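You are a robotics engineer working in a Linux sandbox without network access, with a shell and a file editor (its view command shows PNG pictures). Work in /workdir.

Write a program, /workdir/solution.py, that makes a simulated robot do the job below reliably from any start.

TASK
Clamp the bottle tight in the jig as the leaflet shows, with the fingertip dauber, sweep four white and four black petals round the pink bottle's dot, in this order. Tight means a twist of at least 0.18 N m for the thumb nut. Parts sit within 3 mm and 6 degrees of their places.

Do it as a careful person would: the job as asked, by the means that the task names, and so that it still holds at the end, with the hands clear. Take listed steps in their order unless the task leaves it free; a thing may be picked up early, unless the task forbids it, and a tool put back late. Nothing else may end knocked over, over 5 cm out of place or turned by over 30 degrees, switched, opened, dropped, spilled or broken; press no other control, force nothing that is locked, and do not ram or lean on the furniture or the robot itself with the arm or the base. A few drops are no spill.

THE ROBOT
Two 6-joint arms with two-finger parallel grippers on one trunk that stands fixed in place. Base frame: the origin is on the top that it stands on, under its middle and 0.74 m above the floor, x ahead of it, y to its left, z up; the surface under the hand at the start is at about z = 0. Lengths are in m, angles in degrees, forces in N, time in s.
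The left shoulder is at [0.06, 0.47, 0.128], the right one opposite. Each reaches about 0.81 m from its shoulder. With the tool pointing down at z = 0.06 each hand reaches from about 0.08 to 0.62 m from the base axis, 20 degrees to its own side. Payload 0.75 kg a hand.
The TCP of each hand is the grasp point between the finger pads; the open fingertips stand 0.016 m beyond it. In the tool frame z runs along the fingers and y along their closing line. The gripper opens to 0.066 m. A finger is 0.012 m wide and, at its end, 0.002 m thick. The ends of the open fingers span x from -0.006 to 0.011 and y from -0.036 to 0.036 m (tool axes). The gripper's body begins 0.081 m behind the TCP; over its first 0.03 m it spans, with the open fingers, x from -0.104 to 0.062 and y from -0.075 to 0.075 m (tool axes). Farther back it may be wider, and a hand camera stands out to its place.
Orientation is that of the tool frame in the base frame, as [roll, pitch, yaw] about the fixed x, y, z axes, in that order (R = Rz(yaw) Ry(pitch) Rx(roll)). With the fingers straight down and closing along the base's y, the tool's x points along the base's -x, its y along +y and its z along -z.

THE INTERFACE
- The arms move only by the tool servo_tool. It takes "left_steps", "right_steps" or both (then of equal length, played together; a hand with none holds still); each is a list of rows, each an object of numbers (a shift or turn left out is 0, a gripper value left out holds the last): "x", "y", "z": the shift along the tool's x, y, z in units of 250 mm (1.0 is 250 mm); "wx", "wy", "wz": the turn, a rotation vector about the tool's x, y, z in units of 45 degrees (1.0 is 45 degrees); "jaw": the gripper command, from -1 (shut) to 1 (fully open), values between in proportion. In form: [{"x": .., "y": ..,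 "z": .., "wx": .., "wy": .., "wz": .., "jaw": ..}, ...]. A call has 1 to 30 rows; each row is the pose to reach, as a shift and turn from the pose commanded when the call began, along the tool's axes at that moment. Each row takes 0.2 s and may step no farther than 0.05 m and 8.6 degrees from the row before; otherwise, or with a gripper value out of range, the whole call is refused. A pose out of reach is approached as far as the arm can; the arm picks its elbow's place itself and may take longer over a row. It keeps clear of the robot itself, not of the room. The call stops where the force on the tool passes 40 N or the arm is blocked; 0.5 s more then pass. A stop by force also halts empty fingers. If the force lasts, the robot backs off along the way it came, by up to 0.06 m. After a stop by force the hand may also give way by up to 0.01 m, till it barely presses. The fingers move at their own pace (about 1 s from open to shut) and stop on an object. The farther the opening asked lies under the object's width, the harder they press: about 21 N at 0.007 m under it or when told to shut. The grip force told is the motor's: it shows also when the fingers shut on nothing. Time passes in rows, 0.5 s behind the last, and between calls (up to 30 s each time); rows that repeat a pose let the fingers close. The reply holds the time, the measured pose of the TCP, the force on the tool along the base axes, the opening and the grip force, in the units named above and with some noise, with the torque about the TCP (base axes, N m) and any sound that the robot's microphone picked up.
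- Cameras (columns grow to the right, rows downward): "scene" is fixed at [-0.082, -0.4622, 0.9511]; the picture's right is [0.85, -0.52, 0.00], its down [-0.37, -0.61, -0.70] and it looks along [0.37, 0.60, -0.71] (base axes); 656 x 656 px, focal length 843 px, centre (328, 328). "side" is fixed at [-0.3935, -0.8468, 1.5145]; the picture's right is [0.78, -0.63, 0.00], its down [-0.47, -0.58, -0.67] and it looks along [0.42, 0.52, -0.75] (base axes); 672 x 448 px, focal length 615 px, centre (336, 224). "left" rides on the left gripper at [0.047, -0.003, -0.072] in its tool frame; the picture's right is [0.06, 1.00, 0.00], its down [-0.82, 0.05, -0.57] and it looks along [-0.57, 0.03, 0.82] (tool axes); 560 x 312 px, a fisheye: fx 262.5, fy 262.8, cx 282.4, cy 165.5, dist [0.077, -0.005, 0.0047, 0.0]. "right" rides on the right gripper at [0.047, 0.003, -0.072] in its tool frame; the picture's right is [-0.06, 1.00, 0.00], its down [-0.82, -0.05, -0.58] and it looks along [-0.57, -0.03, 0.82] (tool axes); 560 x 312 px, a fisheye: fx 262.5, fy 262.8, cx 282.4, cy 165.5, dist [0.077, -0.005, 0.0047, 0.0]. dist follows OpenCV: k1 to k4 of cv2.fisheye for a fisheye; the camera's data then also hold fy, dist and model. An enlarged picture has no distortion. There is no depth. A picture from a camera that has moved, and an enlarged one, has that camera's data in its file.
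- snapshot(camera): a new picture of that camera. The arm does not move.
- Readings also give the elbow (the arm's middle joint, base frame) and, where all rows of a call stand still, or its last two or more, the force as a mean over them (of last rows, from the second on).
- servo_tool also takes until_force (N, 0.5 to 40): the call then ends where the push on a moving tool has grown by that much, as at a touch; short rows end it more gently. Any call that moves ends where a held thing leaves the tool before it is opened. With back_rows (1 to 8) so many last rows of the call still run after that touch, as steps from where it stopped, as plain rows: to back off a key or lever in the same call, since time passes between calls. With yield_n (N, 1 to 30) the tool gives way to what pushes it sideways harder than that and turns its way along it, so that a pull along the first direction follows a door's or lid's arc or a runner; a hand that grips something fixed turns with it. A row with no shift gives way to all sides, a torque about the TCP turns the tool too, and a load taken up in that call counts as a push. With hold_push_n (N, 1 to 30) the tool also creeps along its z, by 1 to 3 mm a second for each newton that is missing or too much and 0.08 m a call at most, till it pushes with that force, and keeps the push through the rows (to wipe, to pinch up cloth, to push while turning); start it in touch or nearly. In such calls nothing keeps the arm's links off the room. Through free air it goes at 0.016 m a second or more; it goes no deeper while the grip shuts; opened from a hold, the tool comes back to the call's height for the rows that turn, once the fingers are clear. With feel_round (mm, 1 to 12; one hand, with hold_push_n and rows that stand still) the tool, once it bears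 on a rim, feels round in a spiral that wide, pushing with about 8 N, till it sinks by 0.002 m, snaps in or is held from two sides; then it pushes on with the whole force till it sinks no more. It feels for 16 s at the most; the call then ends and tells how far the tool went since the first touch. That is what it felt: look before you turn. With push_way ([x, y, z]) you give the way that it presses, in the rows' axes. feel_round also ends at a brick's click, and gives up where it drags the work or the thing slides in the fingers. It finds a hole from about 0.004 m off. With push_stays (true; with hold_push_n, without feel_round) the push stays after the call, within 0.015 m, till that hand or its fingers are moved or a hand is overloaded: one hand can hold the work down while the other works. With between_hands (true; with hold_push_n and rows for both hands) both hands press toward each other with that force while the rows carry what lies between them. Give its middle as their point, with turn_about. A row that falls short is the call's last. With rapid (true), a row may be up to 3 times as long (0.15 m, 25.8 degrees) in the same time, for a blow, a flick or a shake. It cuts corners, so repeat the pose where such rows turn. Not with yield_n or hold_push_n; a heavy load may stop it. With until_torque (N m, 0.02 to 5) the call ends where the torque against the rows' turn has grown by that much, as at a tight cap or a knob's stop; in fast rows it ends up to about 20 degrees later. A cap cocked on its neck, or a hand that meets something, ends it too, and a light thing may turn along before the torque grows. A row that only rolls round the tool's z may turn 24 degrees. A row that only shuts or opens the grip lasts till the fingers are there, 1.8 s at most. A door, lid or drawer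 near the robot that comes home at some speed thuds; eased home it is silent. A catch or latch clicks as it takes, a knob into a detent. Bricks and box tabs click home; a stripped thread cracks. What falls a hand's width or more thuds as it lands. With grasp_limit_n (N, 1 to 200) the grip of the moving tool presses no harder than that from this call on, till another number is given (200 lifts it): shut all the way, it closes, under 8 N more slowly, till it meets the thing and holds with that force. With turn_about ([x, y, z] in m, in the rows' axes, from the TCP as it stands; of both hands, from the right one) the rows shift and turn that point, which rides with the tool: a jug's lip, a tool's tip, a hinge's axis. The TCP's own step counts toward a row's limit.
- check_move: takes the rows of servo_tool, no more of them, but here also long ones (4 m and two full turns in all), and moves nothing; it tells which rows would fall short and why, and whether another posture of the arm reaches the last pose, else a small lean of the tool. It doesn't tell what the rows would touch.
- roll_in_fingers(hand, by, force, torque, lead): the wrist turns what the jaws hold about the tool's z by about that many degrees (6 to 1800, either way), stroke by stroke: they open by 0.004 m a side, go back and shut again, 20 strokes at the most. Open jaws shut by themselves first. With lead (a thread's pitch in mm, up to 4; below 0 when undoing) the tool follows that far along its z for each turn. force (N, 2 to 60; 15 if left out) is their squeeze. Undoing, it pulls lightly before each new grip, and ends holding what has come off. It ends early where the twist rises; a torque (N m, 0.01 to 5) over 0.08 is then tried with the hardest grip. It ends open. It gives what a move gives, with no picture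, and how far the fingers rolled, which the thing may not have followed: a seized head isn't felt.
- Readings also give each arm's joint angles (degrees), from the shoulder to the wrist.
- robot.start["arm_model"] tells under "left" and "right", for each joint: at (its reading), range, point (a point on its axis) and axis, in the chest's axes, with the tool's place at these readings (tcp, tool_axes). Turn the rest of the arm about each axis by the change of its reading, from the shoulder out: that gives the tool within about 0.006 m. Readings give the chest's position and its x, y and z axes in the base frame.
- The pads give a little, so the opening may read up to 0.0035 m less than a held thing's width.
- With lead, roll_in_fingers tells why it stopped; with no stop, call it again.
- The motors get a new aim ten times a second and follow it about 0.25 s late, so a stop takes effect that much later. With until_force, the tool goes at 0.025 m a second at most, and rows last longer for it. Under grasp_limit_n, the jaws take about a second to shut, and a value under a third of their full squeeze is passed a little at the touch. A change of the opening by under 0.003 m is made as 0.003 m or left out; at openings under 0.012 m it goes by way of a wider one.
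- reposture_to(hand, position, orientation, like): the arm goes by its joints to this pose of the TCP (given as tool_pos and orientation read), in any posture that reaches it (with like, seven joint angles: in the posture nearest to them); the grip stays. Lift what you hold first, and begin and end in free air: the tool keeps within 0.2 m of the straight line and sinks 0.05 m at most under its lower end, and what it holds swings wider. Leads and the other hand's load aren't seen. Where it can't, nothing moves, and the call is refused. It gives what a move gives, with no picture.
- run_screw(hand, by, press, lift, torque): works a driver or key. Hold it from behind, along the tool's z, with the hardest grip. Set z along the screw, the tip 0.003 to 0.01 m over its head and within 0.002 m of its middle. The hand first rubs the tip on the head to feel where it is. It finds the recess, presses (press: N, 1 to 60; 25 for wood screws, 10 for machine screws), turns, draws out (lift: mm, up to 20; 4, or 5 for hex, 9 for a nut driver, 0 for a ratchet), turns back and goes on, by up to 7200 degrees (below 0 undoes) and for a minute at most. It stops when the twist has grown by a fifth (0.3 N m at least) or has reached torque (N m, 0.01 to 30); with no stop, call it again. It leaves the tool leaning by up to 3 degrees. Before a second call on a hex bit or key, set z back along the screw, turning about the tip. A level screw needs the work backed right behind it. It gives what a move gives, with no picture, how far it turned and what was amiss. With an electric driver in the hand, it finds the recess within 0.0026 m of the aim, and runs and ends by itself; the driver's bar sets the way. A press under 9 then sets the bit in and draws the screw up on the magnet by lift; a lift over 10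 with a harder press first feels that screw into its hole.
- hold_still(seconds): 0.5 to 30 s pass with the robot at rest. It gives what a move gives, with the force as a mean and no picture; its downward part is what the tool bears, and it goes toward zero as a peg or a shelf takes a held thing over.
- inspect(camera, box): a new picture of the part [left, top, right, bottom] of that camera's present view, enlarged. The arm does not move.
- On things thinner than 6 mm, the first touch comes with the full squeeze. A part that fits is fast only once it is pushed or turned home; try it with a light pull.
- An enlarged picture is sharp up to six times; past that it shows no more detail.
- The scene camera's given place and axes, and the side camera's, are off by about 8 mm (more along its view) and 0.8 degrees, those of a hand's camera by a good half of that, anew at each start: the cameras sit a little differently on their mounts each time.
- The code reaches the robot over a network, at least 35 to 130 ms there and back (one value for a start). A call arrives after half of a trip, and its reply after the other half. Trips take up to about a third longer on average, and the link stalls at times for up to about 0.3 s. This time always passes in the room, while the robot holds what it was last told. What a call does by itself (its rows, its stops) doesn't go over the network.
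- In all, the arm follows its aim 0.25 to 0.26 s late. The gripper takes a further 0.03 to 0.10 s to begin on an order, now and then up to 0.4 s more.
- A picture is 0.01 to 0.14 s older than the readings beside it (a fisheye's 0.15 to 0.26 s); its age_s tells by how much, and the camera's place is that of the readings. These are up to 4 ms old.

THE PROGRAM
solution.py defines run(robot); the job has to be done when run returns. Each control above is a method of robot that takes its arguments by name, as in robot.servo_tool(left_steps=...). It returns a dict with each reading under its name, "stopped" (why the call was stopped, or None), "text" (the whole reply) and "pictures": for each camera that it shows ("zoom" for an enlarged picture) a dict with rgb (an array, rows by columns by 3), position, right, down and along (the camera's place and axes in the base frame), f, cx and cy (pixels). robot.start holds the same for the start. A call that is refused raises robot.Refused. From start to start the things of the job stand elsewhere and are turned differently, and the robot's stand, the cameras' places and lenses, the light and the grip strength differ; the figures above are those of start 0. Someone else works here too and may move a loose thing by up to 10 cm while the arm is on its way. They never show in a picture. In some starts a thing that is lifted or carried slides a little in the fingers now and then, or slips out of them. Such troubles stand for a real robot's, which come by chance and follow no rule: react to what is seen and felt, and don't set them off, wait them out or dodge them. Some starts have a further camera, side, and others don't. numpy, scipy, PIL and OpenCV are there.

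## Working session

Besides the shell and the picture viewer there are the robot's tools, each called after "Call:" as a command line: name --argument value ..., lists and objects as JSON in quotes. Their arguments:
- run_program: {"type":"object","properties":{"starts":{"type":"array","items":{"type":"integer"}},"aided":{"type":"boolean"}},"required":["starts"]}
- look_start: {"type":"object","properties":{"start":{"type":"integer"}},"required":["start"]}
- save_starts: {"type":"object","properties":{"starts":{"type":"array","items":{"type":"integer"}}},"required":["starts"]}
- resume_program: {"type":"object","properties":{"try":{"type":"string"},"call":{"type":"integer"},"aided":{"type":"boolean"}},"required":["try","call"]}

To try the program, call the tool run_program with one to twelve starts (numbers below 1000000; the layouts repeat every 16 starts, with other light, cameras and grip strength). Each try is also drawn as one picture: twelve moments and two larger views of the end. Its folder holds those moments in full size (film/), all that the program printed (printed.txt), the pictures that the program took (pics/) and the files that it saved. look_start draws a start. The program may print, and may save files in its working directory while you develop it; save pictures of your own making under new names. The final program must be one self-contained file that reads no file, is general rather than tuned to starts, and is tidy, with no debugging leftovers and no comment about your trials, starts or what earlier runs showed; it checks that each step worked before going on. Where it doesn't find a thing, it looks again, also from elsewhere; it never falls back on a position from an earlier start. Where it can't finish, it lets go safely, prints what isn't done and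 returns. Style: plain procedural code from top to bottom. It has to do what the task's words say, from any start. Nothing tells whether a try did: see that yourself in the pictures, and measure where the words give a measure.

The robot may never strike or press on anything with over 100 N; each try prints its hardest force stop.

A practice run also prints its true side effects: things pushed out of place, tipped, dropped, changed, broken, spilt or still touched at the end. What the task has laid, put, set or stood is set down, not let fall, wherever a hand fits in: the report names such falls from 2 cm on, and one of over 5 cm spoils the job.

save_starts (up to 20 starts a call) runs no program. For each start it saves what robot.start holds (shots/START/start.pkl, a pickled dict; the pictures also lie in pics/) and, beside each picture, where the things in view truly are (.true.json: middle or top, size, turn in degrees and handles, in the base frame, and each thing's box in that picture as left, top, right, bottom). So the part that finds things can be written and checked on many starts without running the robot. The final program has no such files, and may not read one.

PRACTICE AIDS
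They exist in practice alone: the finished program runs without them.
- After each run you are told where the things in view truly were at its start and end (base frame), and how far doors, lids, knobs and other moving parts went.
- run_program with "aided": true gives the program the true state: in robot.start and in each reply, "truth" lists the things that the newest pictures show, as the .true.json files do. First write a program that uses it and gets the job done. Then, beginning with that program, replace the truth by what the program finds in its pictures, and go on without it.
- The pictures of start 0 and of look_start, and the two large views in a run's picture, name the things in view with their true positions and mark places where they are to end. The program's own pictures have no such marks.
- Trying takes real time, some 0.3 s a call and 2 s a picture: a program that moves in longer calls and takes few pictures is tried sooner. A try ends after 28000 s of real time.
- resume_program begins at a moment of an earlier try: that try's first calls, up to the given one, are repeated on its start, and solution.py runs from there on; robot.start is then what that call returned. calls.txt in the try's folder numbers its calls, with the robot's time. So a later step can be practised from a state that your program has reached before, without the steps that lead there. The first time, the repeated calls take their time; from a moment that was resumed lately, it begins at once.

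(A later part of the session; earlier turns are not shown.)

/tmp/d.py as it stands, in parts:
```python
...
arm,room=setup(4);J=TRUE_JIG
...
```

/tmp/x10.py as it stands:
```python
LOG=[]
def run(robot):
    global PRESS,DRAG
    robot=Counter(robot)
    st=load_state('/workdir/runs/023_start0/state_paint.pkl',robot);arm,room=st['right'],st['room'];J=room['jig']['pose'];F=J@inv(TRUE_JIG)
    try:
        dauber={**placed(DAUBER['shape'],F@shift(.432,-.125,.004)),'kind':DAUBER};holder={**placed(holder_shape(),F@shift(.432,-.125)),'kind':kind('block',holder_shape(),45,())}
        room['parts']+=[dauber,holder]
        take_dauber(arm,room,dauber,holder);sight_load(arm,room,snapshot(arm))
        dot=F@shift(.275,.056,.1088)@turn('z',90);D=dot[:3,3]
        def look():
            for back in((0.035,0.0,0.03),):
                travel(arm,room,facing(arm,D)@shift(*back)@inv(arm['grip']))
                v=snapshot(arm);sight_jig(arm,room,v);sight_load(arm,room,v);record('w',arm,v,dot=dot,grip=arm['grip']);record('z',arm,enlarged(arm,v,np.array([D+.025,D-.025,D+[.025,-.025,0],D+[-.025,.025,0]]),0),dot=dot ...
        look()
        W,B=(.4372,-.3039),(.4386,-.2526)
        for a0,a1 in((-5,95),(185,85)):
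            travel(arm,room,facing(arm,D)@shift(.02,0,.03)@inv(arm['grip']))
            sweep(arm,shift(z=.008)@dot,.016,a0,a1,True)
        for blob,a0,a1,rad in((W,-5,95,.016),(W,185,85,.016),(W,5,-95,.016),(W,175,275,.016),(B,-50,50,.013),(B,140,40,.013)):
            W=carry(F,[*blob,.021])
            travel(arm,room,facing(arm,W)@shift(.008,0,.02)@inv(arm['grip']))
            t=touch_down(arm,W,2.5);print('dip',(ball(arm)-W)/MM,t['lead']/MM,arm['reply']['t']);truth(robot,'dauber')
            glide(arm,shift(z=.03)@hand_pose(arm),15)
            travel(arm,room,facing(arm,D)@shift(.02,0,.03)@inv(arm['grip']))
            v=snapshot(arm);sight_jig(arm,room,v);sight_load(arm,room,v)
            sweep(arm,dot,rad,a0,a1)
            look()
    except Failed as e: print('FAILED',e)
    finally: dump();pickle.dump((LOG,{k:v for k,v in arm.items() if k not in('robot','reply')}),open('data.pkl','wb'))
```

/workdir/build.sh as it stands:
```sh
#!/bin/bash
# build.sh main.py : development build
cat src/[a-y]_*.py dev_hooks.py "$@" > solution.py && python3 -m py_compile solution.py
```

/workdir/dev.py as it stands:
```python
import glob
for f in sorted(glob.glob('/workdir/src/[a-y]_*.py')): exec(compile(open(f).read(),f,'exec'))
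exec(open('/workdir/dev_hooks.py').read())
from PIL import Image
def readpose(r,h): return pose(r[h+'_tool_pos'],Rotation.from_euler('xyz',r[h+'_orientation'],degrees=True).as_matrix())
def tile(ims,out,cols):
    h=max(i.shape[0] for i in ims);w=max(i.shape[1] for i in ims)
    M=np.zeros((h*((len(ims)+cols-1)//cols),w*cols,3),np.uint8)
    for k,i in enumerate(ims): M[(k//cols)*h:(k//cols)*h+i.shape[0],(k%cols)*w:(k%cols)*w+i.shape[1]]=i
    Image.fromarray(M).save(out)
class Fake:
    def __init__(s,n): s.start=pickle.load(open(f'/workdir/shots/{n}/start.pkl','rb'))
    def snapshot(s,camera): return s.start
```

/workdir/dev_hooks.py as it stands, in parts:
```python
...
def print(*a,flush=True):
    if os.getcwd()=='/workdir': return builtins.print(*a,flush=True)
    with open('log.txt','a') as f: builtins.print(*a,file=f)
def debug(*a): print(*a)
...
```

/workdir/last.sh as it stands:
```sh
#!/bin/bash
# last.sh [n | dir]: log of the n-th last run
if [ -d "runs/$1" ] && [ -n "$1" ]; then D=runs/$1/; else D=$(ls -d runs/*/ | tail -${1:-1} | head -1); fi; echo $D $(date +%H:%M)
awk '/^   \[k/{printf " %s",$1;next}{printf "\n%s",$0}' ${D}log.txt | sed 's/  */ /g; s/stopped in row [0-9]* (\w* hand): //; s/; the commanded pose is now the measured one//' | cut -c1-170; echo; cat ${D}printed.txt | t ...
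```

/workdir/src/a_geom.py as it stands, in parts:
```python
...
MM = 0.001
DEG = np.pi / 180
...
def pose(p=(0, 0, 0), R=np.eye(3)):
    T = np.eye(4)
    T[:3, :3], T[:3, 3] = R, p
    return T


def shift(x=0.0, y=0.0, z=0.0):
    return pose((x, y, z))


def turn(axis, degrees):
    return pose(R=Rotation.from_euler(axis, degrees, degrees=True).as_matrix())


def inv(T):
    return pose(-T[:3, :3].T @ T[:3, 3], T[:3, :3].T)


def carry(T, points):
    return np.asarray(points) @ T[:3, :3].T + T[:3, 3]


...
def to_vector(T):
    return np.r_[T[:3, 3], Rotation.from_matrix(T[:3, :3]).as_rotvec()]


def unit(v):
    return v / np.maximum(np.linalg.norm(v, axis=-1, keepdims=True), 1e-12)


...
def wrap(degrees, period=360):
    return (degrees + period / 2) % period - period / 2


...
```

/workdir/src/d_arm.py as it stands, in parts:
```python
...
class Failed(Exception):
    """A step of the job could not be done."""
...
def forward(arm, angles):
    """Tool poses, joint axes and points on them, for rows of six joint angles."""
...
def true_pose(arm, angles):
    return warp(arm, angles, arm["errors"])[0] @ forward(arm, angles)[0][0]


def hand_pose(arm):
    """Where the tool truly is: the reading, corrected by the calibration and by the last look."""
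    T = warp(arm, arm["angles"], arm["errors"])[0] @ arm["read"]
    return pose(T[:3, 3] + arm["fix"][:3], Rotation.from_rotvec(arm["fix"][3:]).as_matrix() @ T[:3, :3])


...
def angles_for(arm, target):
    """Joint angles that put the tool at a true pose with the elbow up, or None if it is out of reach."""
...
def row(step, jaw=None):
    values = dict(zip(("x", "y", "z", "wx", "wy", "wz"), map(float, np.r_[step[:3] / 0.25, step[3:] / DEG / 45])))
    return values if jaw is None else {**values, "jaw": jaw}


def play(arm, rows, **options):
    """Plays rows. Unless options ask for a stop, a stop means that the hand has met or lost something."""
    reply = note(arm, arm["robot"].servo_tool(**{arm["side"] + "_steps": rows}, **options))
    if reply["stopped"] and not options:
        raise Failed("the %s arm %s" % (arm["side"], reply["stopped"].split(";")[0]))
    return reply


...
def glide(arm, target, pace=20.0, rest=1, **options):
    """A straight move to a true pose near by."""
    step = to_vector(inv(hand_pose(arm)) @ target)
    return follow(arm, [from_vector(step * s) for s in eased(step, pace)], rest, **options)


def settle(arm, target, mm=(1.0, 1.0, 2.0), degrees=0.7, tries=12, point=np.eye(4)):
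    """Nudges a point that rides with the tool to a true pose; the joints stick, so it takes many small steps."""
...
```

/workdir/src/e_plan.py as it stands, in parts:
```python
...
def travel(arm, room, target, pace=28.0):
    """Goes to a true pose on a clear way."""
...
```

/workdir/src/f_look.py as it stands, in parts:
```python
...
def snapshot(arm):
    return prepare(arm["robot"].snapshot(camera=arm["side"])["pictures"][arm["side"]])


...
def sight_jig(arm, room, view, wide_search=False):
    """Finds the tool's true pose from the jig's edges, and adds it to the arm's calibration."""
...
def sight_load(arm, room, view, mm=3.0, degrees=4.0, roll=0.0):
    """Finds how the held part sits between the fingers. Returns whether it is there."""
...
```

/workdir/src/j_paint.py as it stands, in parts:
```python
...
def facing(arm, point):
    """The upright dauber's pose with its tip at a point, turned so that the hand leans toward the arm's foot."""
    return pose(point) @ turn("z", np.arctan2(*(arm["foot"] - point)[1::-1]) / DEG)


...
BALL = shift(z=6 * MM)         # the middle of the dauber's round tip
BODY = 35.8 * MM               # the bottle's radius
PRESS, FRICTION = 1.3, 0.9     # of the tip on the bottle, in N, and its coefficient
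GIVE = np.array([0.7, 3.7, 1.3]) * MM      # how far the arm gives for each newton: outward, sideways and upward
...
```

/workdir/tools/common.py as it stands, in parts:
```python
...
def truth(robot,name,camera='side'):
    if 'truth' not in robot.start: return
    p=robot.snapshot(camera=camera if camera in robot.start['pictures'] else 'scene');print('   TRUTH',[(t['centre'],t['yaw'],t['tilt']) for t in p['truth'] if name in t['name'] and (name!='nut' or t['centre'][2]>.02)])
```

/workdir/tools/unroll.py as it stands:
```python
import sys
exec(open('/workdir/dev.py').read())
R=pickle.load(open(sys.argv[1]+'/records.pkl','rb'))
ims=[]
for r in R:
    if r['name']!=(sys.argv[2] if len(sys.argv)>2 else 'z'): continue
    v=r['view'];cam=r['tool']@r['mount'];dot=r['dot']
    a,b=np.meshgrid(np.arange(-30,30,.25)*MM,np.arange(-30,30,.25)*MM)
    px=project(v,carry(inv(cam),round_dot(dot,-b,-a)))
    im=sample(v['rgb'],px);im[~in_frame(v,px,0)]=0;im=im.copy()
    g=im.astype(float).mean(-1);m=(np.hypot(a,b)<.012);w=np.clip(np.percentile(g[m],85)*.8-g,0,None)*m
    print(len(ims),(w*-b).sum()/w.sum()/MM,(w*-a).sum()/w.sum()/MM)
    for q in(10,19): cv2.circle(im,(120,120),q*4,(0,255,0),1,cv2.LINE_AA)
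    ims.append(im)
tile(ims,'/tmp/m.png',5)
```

View /tmp/m.png

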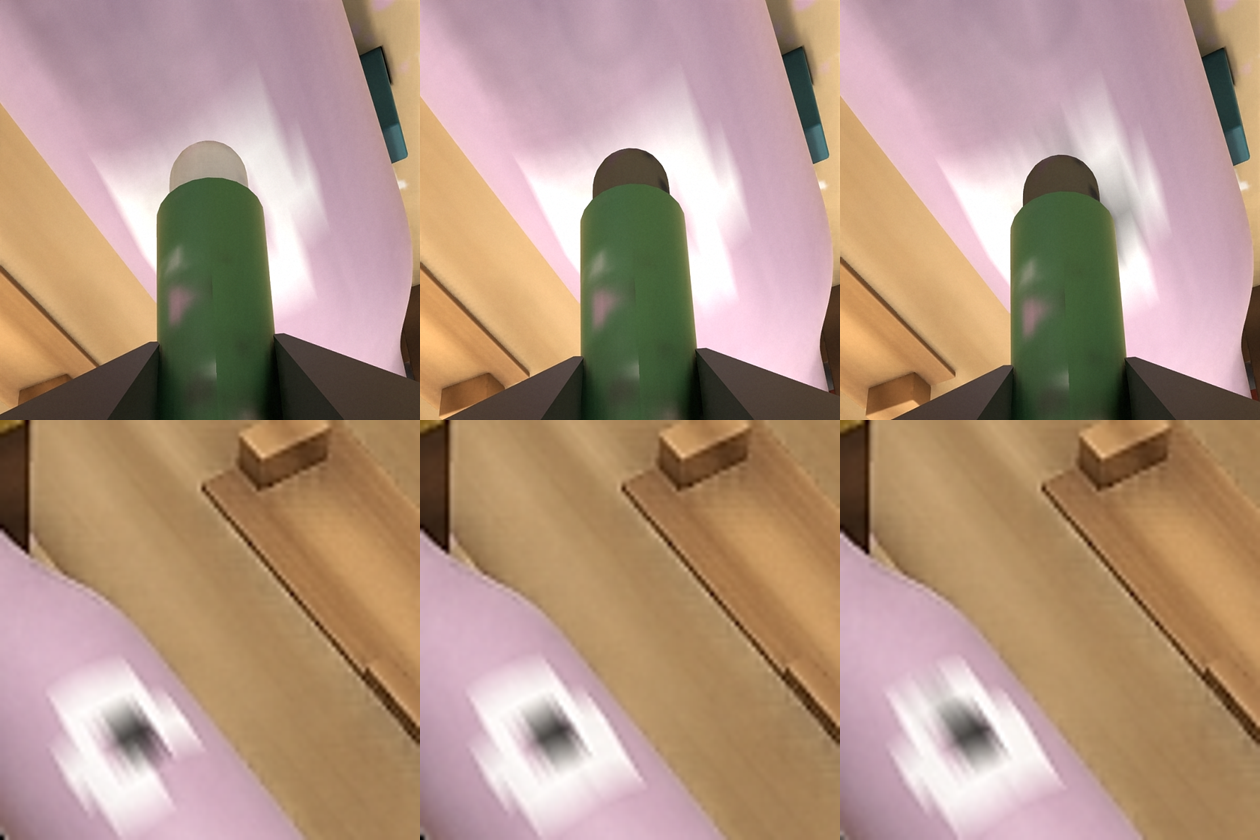

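```bash
cd /workdir; python3 - <<'E'
s=open('src/j_paint.py').read()
s=s[:s.index("PRESS, FRICTION =")]+'''PRESS = 2.0 * MM               # how far the tip's command lies under what it touches, for a good newton
FRICTION = 0.7
GIVE = np.array([[0.4, 0, -0.25], [0, 2.85, 0], [-0.25, 0, 1]])    # the arm's relative give: inward, sideways, upward


def ball(arm):
    return (hand_pose(arm) @ arm["grip"] @ BALL)[:3, 3]


def round_dot(dot, along, across, above=0.0):
    """Points over the bottle's side, from their distances along its surface from the dot."""
    angle = np.asarray(across) / BODY
    return carry(dot, np.stack([along + 0 * angle, (BODY + above) * np.sin(angle), (BODY + above) * np.cos(angle) - BODY], -1))


def creep(arm, point, elbow=0.4):
    """Sends the tip's command to a point and tilts the hand so that the elbow opens by at least so many degrees.

    The joints then keep sliding the same way and their friction stays the same, so that the
    command's lead over the tip tells how hard it presses. Returns that lead.
    """
    aim, held = arm["aim"], inv(arm["grip"] @ BALL)
    inward = unit((arm["foot"] - aim[:3, 3]) * [1, 1, 0])
    tilted = Rotation.from_rotvec(np.outer([0, 1], np.cross(inward, [0, 0, DEG]))).as_matrix() @ aim[:3, :3]
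    angles = [angles_for(arm, T @ held) for T in (aim, pose(point, tilted[0]), pose(point, tilted[1]))]
    if any(each is None for each in angles):
        raise Failed("the dauber's way is out of reach")
    before, level, leaning = angles
    tilt = max((before[2] - elbow - level[2]) / (leaning[2] - level[2]), 0.2)
    tools = forward(arm, np.array([before, level + tilt * (leaning - level)]))[0]
    play(arm, [row(to_vector(inv(tools[0]) @ tools[1]))])
    arm["aim"] = true_pose(arm, level + tilt * (leaning - level)) @ inv(held)
    LOG.append(dict(aim=arm["aim"], ball=ball(arm), read=arm["read"], q=arm["angles"], f=arm["force"]))
    return arm["aim"][:3, 3] - ball(arm)


def touch_down(arm, point, doubt):
    """Sets the tip's middle lightly down on a point whose height is known within doubt.

    Returns the lead that the command has in free air.
    """
    above = facing(arm, point) @ shift(0.008, 0, doubt + 0.013) @ turn("y", 9)
    settle(arm, above, (3, 3, 2), 1.5, point=arm["grip"] @ BALL)
    arm["aim"] = hand_pose(arm) @ arm["grip"] @ BALL
    leads = [creep(arm, arm["aim"][:3, 3] - 0.004 * above[:3, 0], 2.0) for _ in range(2)][1:]
    for height in (6, 4, 2, 0):
        lead = np.r_[np.mean(leads[-2:], 0)[:2], np.mean(leads, 0)[2]]
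        leads.append(creep(arm, point + lead + [0, 0, doubt + height * MM]))
    debug("leads", np.array(leads)[:, 2] / MM)
    lead = np.mean(leads[-4:], 0)
    while ball(arm)[2] > point[2] - doubt - 2 * MM:
        height = ball(arm)[2]
        creep(arm, np.r_[point[:2], height - PRESS] + lead)
        debug("   down", (ball(arm) - point) / MM, (arm["aim"][:3, 3] - ball(arm) - lead) / MM)
        if height - ball(arm)[2] < 0.8 * MM:
            return lead
    raise Failed("the dauber's tip meets nothing")


def sweep(arm, dot, radius, start, end, line=None):
    """Sweeps one petal, an arc round the dot. The arm is soft sideways: its command must run ahead by what it gives."""
    def arc(angle):
        place = radius * np.cos(angle * DEG), radius * np.sin(angle * DEG)
        if line is not None: place = radius * angle * DEG, line
        point = round_dot(dot, *place, 6 * MM)
        return point, unit(point - round_dot(dot, *place))

    lead = touch_down(arm, arc(start)[0], 3 * MM)
    axes = facing(arm, arc(start)[0])[:3, :3]
    point, normal = arc(start)
    sunk = min((ball(arm) - point) @ normal / normal[2], 1 * MM)
    stride, angle, extra = np.sign(end - start) * 2.2 * MM / radius / DEG, start, np.zeros(3)
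    for _ in range(50):
        if (end - angle) / stride < 0.3:
            break
        point, normal = arc(angle + stride)
        way = arc(angle + 1.4 * stride)[0] - ball(arm)
        way = unit(way - (way @ normal) * normal)
        push = FRICTION * way - normal
        ahead = axes @ (GIVE @ (PRESS * push / -push[2]) @ np.eye(3) if 0 else GIVE @ axes.T @ (PRESS * push / -push[2]) + [0, 0.8 * MM * way @ axes[:, 1], 0])
        now = creep(arm, point + lead + ahead + extra + [0, 0, sunk])
        miss = point - ball(arm)
        height = -miss @ normal / normal[2]
        sunk = min(sunk, (sunk + height) / 2) if height < sunk else sunk - 0.3 * max(height - sunk - 0.5 * MM, 0)
        extra += 0.4 * (miss + [0, 0, height]) * [1, 1, 0]
        local = carry(inv(dot), ball(arm))
        across = BODY * np.arctan2(local[1], local[2] + BODY)
        angle += wrap(np.arctan2(across, local[0]) / DEG - angle) if line is None else local[0] / radius / DEG - angle
        LOG[-1].update(point=point, normal=normal, dot=dot, lead=lead)
        debug("  r %.1f a %.0f h %.1f" % ((np.hypot(local[0], across) if line is None else across) / MM, angle, height / MM), "extra", extra @ axes / MM, "lead", (now - lead) @ axes / MM)
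    glide(arm, shift(z=0.03) @ hand_pose(arm), 15)
'''
open('src/j_paint.py','w').write(s)
s=open('/tmp/x10.py').read()
a=s.index("        look()\n        W,B");b=s.index("    except Failed")
s=s[:a]+'''        look()
        W,B=(.4372,-.3039,.021),(.4386,-.2526,.019)
        for a0,a1 in((-5,95),(185,85),(5,-95),(175,275)):
            travel(arm,room,facing(arm,D)@shift(.02,0,.03)@inv(arm['grip']))
            sweep(arm,dot,.016,a0,a1)
        for blob,a0,a1,line,p in((B,-140,120,.013,2),(B,-140,120,-.013,4),(B,-140,-50,0,1.3),(None,50,130,0,2)):
            if blob:
                PRESS=2*MM;W=carry(F,blob)
                travel(arm,room,facing(arm,W)@shift(.008,0,.02)@inv(arm['grip']))
                t=touch_down(arm,W,4*MM);print('dip',(ball(arm)-W)/MM,arm['reply']['t']);truth(robot,'dauber')
                glide(arm,shift(z=.03)@hand_pose(arm),15)
            travel(arm,room,facing(arm,D)@shift(.02,0,.03)@inv(arm['grip']))
            v=snapshot(arm);sight_jig(arm,room,v);sight_load(arm,room,v)
            PRESS=p*MM
            sweep(arm,dot,.016,a0,a1,line)
            look()
'''+s[b:]
s=s.replace("for back in((0.035,0.0,0.03),):","for back in((0.04,0.04,0.05),):").replace("np.array([D+.025,D-.025,D+[.025,-.025,0],D+[-.025,.025,0]])","np.array([D+.045,D-.045,D+[.045,-.045,0],D+[-.045,.045,0]])")
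open('/tmp/x10.py','w').write(s)
E
sed -i 's/np.arange(-30,30,.25)\*MM,np.arange(-30,30,.25)\*MM/np.arange(-30,30,.25)*MM,np.arange(-50,50,.25)*MM/; s/(120,120)/(120,200)/' tools/unroll.py
./build.sh tools/common.py /tmp/x10.py
```

```text
(no output)
```

Call:
resume_program --try "023_start0" --call 612 --aided true

```text
start 0: the program ran to its end; ended at 1248 s after 269 calls; force stops 0; side effects: none; picture: runs/030_start0/film.png
truly, at the start (base frame, m): bottle saddle middle [0.499, 0.213, 0.023], turned 6.0 degrees; end stop middle [0.43, 0.485, 0.043], turned -90.0 degrees; bottle saddle middle [0.304, 0.399, 0.023], turned 152.0 degrees; end stop middle [0.43, 0.385, 0.043], turned -90.0 degrees; neck rest middle [0.177, 0.31, 0.037], turned -140.0 degrees; clamp bar middle [0.203, 0.471, 0.007], turned 158.0 degrees; pink bottle middle [0.43, 0.1, 0.04], turned 0.0 degrees; thumb nut middle [0.361, 0.246, 0.009], turned -58.0 degrees; thumb nut middle [0.463, 0.581, 0.009], turned -14.0 degrees; fingertip dauber middle [0.432, -0.125, 0.05], turned -90.0 degrees; drying rack middle [0.28, -0.285, 0.014], turned -90.0 degrees; resin palette middle [0.445, -0.273, 0.008], turned 82.0 degrees; drying rack leaflet middle [0.624, -0.335, 0.133], turned -90.0 degrees
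truly, at the end (base frame, m): bottle saddle middle [0.275, 0.005, 0.029], turned 90.0 degrees; end stop middle [0.275, -0.045, 0.045], turned -90.0 degrees; bottle saddle middle [0.275, 0.095, 0.029], turned 90.0 degrees; end stop middle [0.275, 0.265, 0.045], turned -90.0 degrees; neck rest middle [0.274, 0.2, 0.055], turned -91.0 degrees; clamp bar middle [0.276, 0.2, 0.099], turned 90.0 degrees; pink bottle middle [0.275, 0.113, 0.073], turned 0.0 degrees; thumb nut middle [0.239, 0.2, 0.115], turned -119.0 degrees; thumb nut middle [0.311, 0.2, 0.115], turned 12.0 degrees; fingertip dauber middle [0.443, -0.25, 0.056], turned -101.0 degrees; resin palette middle [0.445, -0.273, 0.008], turned 83.0 degrees; drying rack middle [0.28, -0.285, 0.014], turned -90.0 degrees; drying rack leaflet middle [0.624, -0.335, 0.133], turned -90.0 degrees; jig leaflet middle [0.629, 0.128, 0.133], turned -89.0 degrees
```

```bash
cd /workdir; ./last.sh | tail -n +12 | grep -v "^jig match" | cut -c1-110 | awk '/^ r /{n++; if(n>62&&n%4) next} {print}'; python3 tools/unroll.py $(ls -d runs/* | tail -1) w
```

```text
leads [ -9.72 -9.3 -9.5 -10.64 -10.5 ]
 down [0.22 0.07 1.65] [-0.22 -0.07 0.03]
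 down [ 0.57 0.35 -0.08] [-0.57 -0.34 -0.28]
 down [ 0.27 0.99 -0.25] [-0.27 -0.98 -1.84]
 r 16.9 a 4 h -0.5 extra [0.28 0.26 0. ] lead [ 1.52 -3. -1.91]
 r 16.0 a 8 h -0.4 extra [ 0.53 -0.15 0. ] lead [ 1.74 -3.56 -2.33]
 r 15.8 a 12 h -0.3 extra [ 0.77 -0.66 0. ] lead [ 1.89 -4.53 -2.43]
 r 17.0 a 24 h -0.6 extra [0.66 0.04 0. ] lead [ 1.23 -1.84 -1.73]
 r 16.1 a 29 h -0.6 extra [ 0.96 -0.18 0. ] lead [ 2.32 -1.18 -2.32]
 r 16.1 a 34 h -0.9 extra [ 1.3 -0.44 0. ] lead [ 2.63 -1.94 -2.11]
 r 15.6 a 40 h -0.9 extra [ 1.51 -0.84 0. ] lead [ 2.66 -2.12 -2.37]
 r 16.1 a 46 h -0.7 extra [ 1.73 -0.95 0. ] lead [ 2.86 -1.85 -2.47]
 r 16.7 a 57 h -0.8 extra [ 1.5 -0.67 0. ] lead [ 2.02 0.25 -1.93]
 r 16.9 a 62 h -0.9 extra [ 1.88 -0.45 0. ] lead [ 3.39 2.5 -2.17]
 r 16.6 a 73 h -1.0 extra [ 1.51 -0.34 0. ] lead [ 1.88 3.34 -1.9 ]
 r 16.7 a 79 h -1.2 extra [ 1.73 -0.21 0. ] lead [ 2.99 4.47 -1.89]
 r 16.4 a 91 h -1.6 extra [ 1.34 -0.47 0. ] lead [ 1.65 4.42 -1.86]
 r 16.8 a 98 h -1.6 extra [ 1.4 -0.32 0. ] lead [ 2.37 5.96 -1.88]
leads [-8.99 -9.9 -9.85 -9.47 -9.47]
 down [0.5 0.06 1.04] [-0.49 -0.06 -0.14]
 down [-0.01 0.14 -0.34] [ 0.02 -0.13 -0.64]
 down [ 0.3 0.06 -1.03] [-0.29 -0.06 -1.31]
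 r 15.8 a 179 h -1.1 extra [ 0.21 -0.25 0. ] lead [ 1.23 -4.82 -2.06]
 r 16.0 a 174 h -1.4 extra [ 0.32 -0.59 0. ] lead [ 1.18 -5.05 -1.89]
 r 15.8 a 172 h -1.4 extra [ 0.6 -1.37 0. ] lead [ 1.61 -6.4 -2.14]
 r 15.9 a 170 h -1.2 extra [ 0.81 -2.06 0. ] lead [ 1.72 -6.86 -2.41]
 r 16.3 a 166 h -1.0 extra [ 0.81 -2.66 0. ] lead [ 1.37 -7.24 -2.52]
 r 16.0 a 157 h -1.2 extra [ 0.83 -2.59 0. ] lead [ 1.33 -6.1 -2.04]
 r 16.5 a 141 h -1.5 extra [ 0.83 -1.69 0. ] lead [ 1.24 -3.57 -1.3 ]
 r 15.9 a 132 h -1.2 extra [ 0.98 -1.68 0. ] lead [ 1.36 -4.02 -2.08]
 r 15.5 a 128 h -1.3 extra [ 1.01 -2.31 0. ] lead [ 1.22 -5.38 -2.5 ]
 r 15.4 a 121 h -0.9 extra [ 1.19 -2.7 0. ] lead [ 1.67 -5.4 -2.71]
 r 16.4 a 113 h -1.0 extra [ 1.17 -2.68 0. ] lead [ 1.29 -4.54 -2.11]
 r 17.5 a 102 h -1.5 extra [ 1.17 -2.17 0. ] lead [ 1.04 -1.88 -0.98]
 r 17.0 a 94 h -1.0 extra [ 1.02 -1.95 0. ] lead [ 0.43 0.76 -1.63]
 r 16.5 a 87 h -1.2 extra [ 0.99 -1.94 0. ] lead [ 0.56 0.44 -1.7 ]
leads [ -9.06 -10.58 -10.15 -9.58 -10.19]
 down [0.32 0.13 1.28] [-0.31 -0.13 0.03]
 down [ 0.38 0.32 -0.53] [-0.37 -0.31 -0.2 ]
 down [ 0.58 0. -0.6 ] [-0.57 0. -1.94]
 r 16.5 a -1 h -0.6 extra [0.12 0.26 0. ] lead [ 0.61 4.94 -1.93]
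 r 16.3 a -8 h -0.6 extra [0.18 0.42 0. ] lead [ 0.72 4.86 -2.04]
 r 16.5 a -16 h -0.2 extra [0.38 0.48 0. ] lead [ 1.14 4.41 -2.42]
 r 16.5 a -16 h -0.3 extra [0.51 1.43 0. ] lead [ 1.29 6.36 -2.75]
 r 16.7 a -21 h -0.2 extra [0.75 1.88 0. ] lead [ 1.72 6.05 -2.63]
 r 16.3 a -42 h -0.7 extra [0.53 0.26 0. ] lead [ 0.86 1.05 -1.27]
 r 17.0 a -56 h -0.4 extra [ 0.51 -0.57 0. ] lead [ 1.31 0.39 -1.8 ]
 r 15.9 a -62 h -0.2 extra [ 0.64 -0.3 0. ] lead [ 1.93 0.68 -3.02]
 r 16.1 a -70 h -0.4 extra [ 0.63 -0.32 0. ] lead [ 1.57 0.95 -2.59]
 r 16.7 a -79 h -0.7 extra [ 0.63 -0.55 0. ] lead [ 1.73 -0.44 -2.11]
 r 16.5 a -90 h -0.5 extra [ 0.37 -0.82 0. ] lead [ 1.25 -2.53 -2.48]
 r 16.6 a -92 h -0.6 extra [ 1.05 -0.79 0. ] lead [ 3.42 -2.89 -2.37]
 r 16.8 a -103 h -0.9 extra [ 0.72 -1.04 0. ] lead [ 1.57 -4.01 -2.23]
leads [-7.88 -7.95 -8.51 -8.32 -8.74]
 down [1.95 0.39 1.03] [-1.94 -0.39 0.52]
 down [ 0.92 0.82 -0.09] [-0.91 -0.81 -0.89]
 down [ 1.34 0.14 -0.75] [-1.34 -0.14 -1.35]
 r 16.6 a 191 h -1.1 extra [ 0.31 -1.01 0. ] lead [ 1.08 1.8 -1.53]
 r 15.3 a 201 h -0.7 extra [ 0.71 -1. 0. ] lead [ 1.48 1.35 -1.98]
 r 16.2 a 210 h -0.9 extra [ 0.7 -1.03 0. ] lead [ 0.95 1.38 -1.94]
 r 15.5 a 218 h -1.1 extra [ 0.79 -0.77 0. ] lead [ 1.09 0.56 -1.78]
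 r 15.8 a 227 h -1.0 extra [ 0.86 -0.6 0. ] lead [ 1.17 0.56 -2. ]
 r 16.1 a 236 h -0.6 extra [ 0.98 -0.61 0. ] lead [ 1.3 -0.8 -2.15]
 r 16.0 a 243 h -0.6 extra [ 0.78 -0.53 0. ] lead [ 0.56 -2.04 -2.4 ]
 r 16.4 a 250 h -0.5 extra [ 0.77 -0.62 0. ] lead [ 0.84 -2.87 -2.22]
 r 16.4 a 259 h -0.8 extra [ 0.79 -0.67 0. ] lead [ 0.9 -4.45 -1.9 ]
 r 16.3 a 268 h -0.6 extra [ 0.96 -0.63 0. ] lead [ 1.3 -5.4 -2.18]
 r 16.5 a 278 h -0.5 extra [ 1.28 -0.61 0. ] lead [ 1.86 -6.15 -2.21]
leads [-4.43 -3.5 -4.33 -4. -4.93]
 down [ 0.12 -0.64 2.92] [-0.12 0.64 -0.07]
 down [ 0.22 -0.76 0.59] [-0.22 0.76 0.32]
 down [ 1.76 -0.88 -1.09] [-1.76 0.88 -0.33]
 down [ 1.92 -0.69 -1.49] [-1.92 0.69 -1.61]
dip [ 1.92 -0.69 -1.49] 1121.3
 TRUTH [([0.439, -0.255, 0.059], -104.0, 2)]
load match 0.96 of 141 [ 0.45 0.4 -0.1 0.59 -0.54 0. ] [k007]
leads [-7.92 -7.76 -7.87 -8.06 -8.58]
 down [0.78 0.23 1.54] [-0.77 -0.23 0.12]
 down [0.92 0.34 1.02] [-0.92 -0.34 -1.49]
 r 11.6 a -129 h 0.5 extra [ 0.52 -0.36 0. ] lead [ 1.31 -2.39 -2.03]
 r 11.4 a -117 h 0.5 extra [ 1.16 -0.76 0. ] lead [ 2.18 -3. -2.29]
 r 11.7 a -112 h 0.6 extra [ 1.14 -1.29 0. ] lead [ 1.17 -3.87 -2.23]
 r 12.2 a -104 h 0.9 extra [ 1.15 -1.52 0. ] lead [ 1.21 -3.43 -2.24]
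 r 13.5 a -95 h 0.5 extra [ 1.18 -1.18 0. ] lead [ 1.18 -1.75 -1.3 ]
 r 13.5 a -87 h 0.5 extra [ 1.09 -0.91 0. ] lead [ 0.71 0.5 -1.21]
 r 13.0 a -79 h 0.8 extra [ 1.06 -0.82 0. ] lead [ 0.77 0.28 -1.77]
 r 13.1 a -69 h 0.6 extra [ 1.2 -0.65 0. ] lead [ 1.25 -0.43 -1.59]
 r 12.9 a -60 h 0.4 extra [ 1.4 -0.57 0. ] lead [ 1.52 -0.34 -1.47]
 r 12.8 a -52 h 0.4 extra [ 1.35 -0.61 0. ] lead [ 1.13 -0.85 -1.63]
 r 12.9 a -36 h 0.5 extra [ 1.35 -0.39 0. ] lead [ 1.26 0.14 -1.67]
 r 13.2 a -3 h 0.4 extra [ 1.46 -0.37 0. ] lead [ 1.52 -0.34 -1.47]
 r 12.9 a 26 h 0.6 extra [ 1.4 -0.81 0. ] lead [ 1.09 -2. -1.82]
 r 13.0 a 53 h 0.6 extra [ 1.13 -1.54 0. ] lead [ 0.72 -2.2 -1.74]
 r 12.8 a 84 h 0.6 extra [ 0.94 -1.21 0. ] lead [ 0.87 -0.28 -1.77]
 r 12.6 a 121 h 1.0 extra [ 1.65 -1.36 0. ] lead [ 1.52 -1.99 -2.38]
load match 0.98 of 141 [ 2.83 0.03 -2.4 0.04 -3.56 0. ] [k008]
leads [-2.94 -2.49 -2.92 -3.9 -3.91]
 down [1.62 1.42 3.45] [-1.62 -1.42 -0.62]
 down [2.14 0.92 2.37] [-2.14 -0.92 -0.93]
 down [ 1.75 -0. 1.06] [-1.75 0. -0.7 ]
 down [ 1.91 0.85 -0.11] [-1.91 -0.85 -0.85]
 down [ 2.15 0.28 -1.03] [-2.15 -0.28 -1.09]
 down [ 2.29 1.04 -1.43] [-2.29 -1.04 -1.62]
dip [ 2.29 1.04 -1.43] 1182.6
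 TRUTH [([0.44, -0.253, 0.059], -105.0, 1)]
load match 0.97 of 141 [ 0.24 -0.02 0.09 -0.01 -0.22 -0. ] [k009]
leads [-7.33 -8.29 -8.86 -9.01 -8.68]
 down [0.31 0.53 0.6 ] [-0.31 -0.54 -1.33]
 down [ 0.92 1.19 -1.4 ] [-0.91 -1.19 -2.01]
 down [ 0.97 1.31 -1.22] [-0.96 -1.31 -4.19]
 r -13.7 a -98 h -0.9 extra [1.07 0.61 0. ] lead [ 1.69 -8.51 -3.53]
 r -13.3 a -58 h -0.8 extra [2.08 0.51 0. ] lead [ 2.62 -10.64 -3.96]
 r -13.5 a -28 h -0.8 extra [2.04 0.28 0. ] lead [ 2.06 -8.31 -3.8 ]
 r -13.5 a 6 h -0.7 extra [ 2.57 -0.16 0. ] lead [ 2.89 -9.75 -4.04]
 r -13.5 a 38 h -0.3 extra [ 2.81 -0.64 0. ] lead [ 2.92 -10.96 -4.89]
 r -13.8 a 70 h -0.5 extra [ 3.18 -1.19 0. ] lead [ 3.86 -11.26 -6.35]
 r -16.8 a 100 h -0.9 extra [ 4.71 -4.86 0. ] lead [ 6.17 -22.3 -10.31]
way with 1 vias; gaps [ 8.41 20. 20. ]
load match 0.83 of 150 [ 4.98 -0.85 -0.8 -1.59 0.46 0. ] [k010]
leads [-3.7 -4.16 -4.22 -4.3 -4.9 ]
 down [ 0.94 -0.12 2.71] [-0.94 0.12 0.07]
 down [ 1.15 -1.01 0.76] [-1.15 1. -0.07]
 down [ 0.65 0.4 -1.51] [-0.65 -0.41 0.26]
 down [ 1.11 0.07 -3.88] [-1.11 -0.07 0.35]
 down [ 0.07 0.57 -6.4 ] [-0.07 -0.57 0.5 ]
FAILED the dauber's tip meets nothing

0 0.7051084528901839 -0.3401900291478972
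1 0.7768870262264662 3.0027113936159786
2 1.6949082875527535 -2.694924162131224
```

View /tmp/m.png

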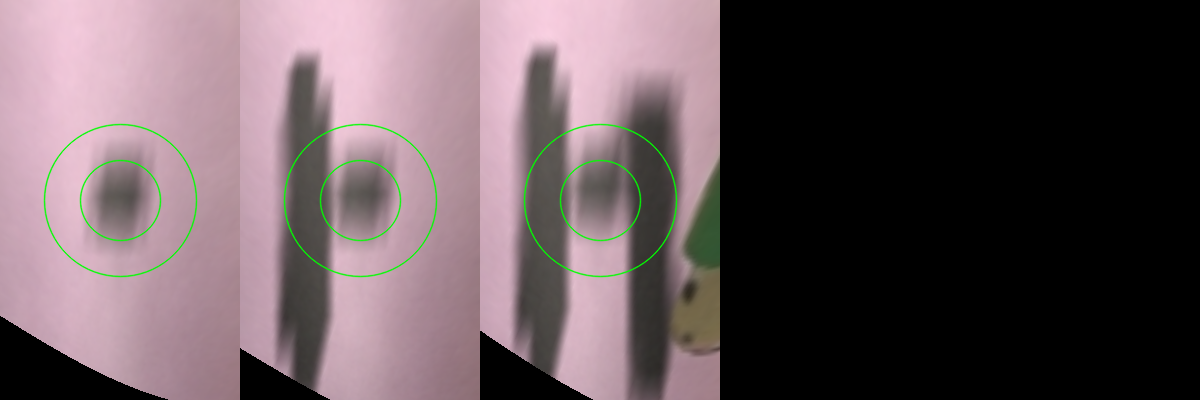

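```bash
cd /workdir; ls; wc -l src/*.py dev_hooks.py dev.py tools/*.py; cat build.sh; ls runs | tail -5
```

```text
__pycache__
build.sh
dev.py
dev_hooks.py
dev_vis.py
last.sh
mont.py
pics
runs
shots
solution.py
src
start0
tools
zs.py
   62 src/a_geom.py
  158 src/b_shapes.py
  256 src/c_vision.py
  194 src/d_arm.py
  142 src/e_plan.py
  112 src/f_look.py
   84 src/g_find.py
  282 src/h_handle.py
   82 src/i_nuts.py
  125 src/j_paint.py
   52 dev_hooks.py
   13 dev.py
   21 tools/common.py
   19 tools/p2.py
   24 tools/p3.py
   13 tools/plantest.py
   54 tools/refine.py
   15 tools/unroll.py
 1708 total
#!/bin/bash
# build.sh main.py : development build
cat src/[a-y]_*.py dev_hooks.py "$@" > solution.py && python3 -m py_compile solution.py
026_start0
027_start0
028_start0
029_start0
030_start0
```

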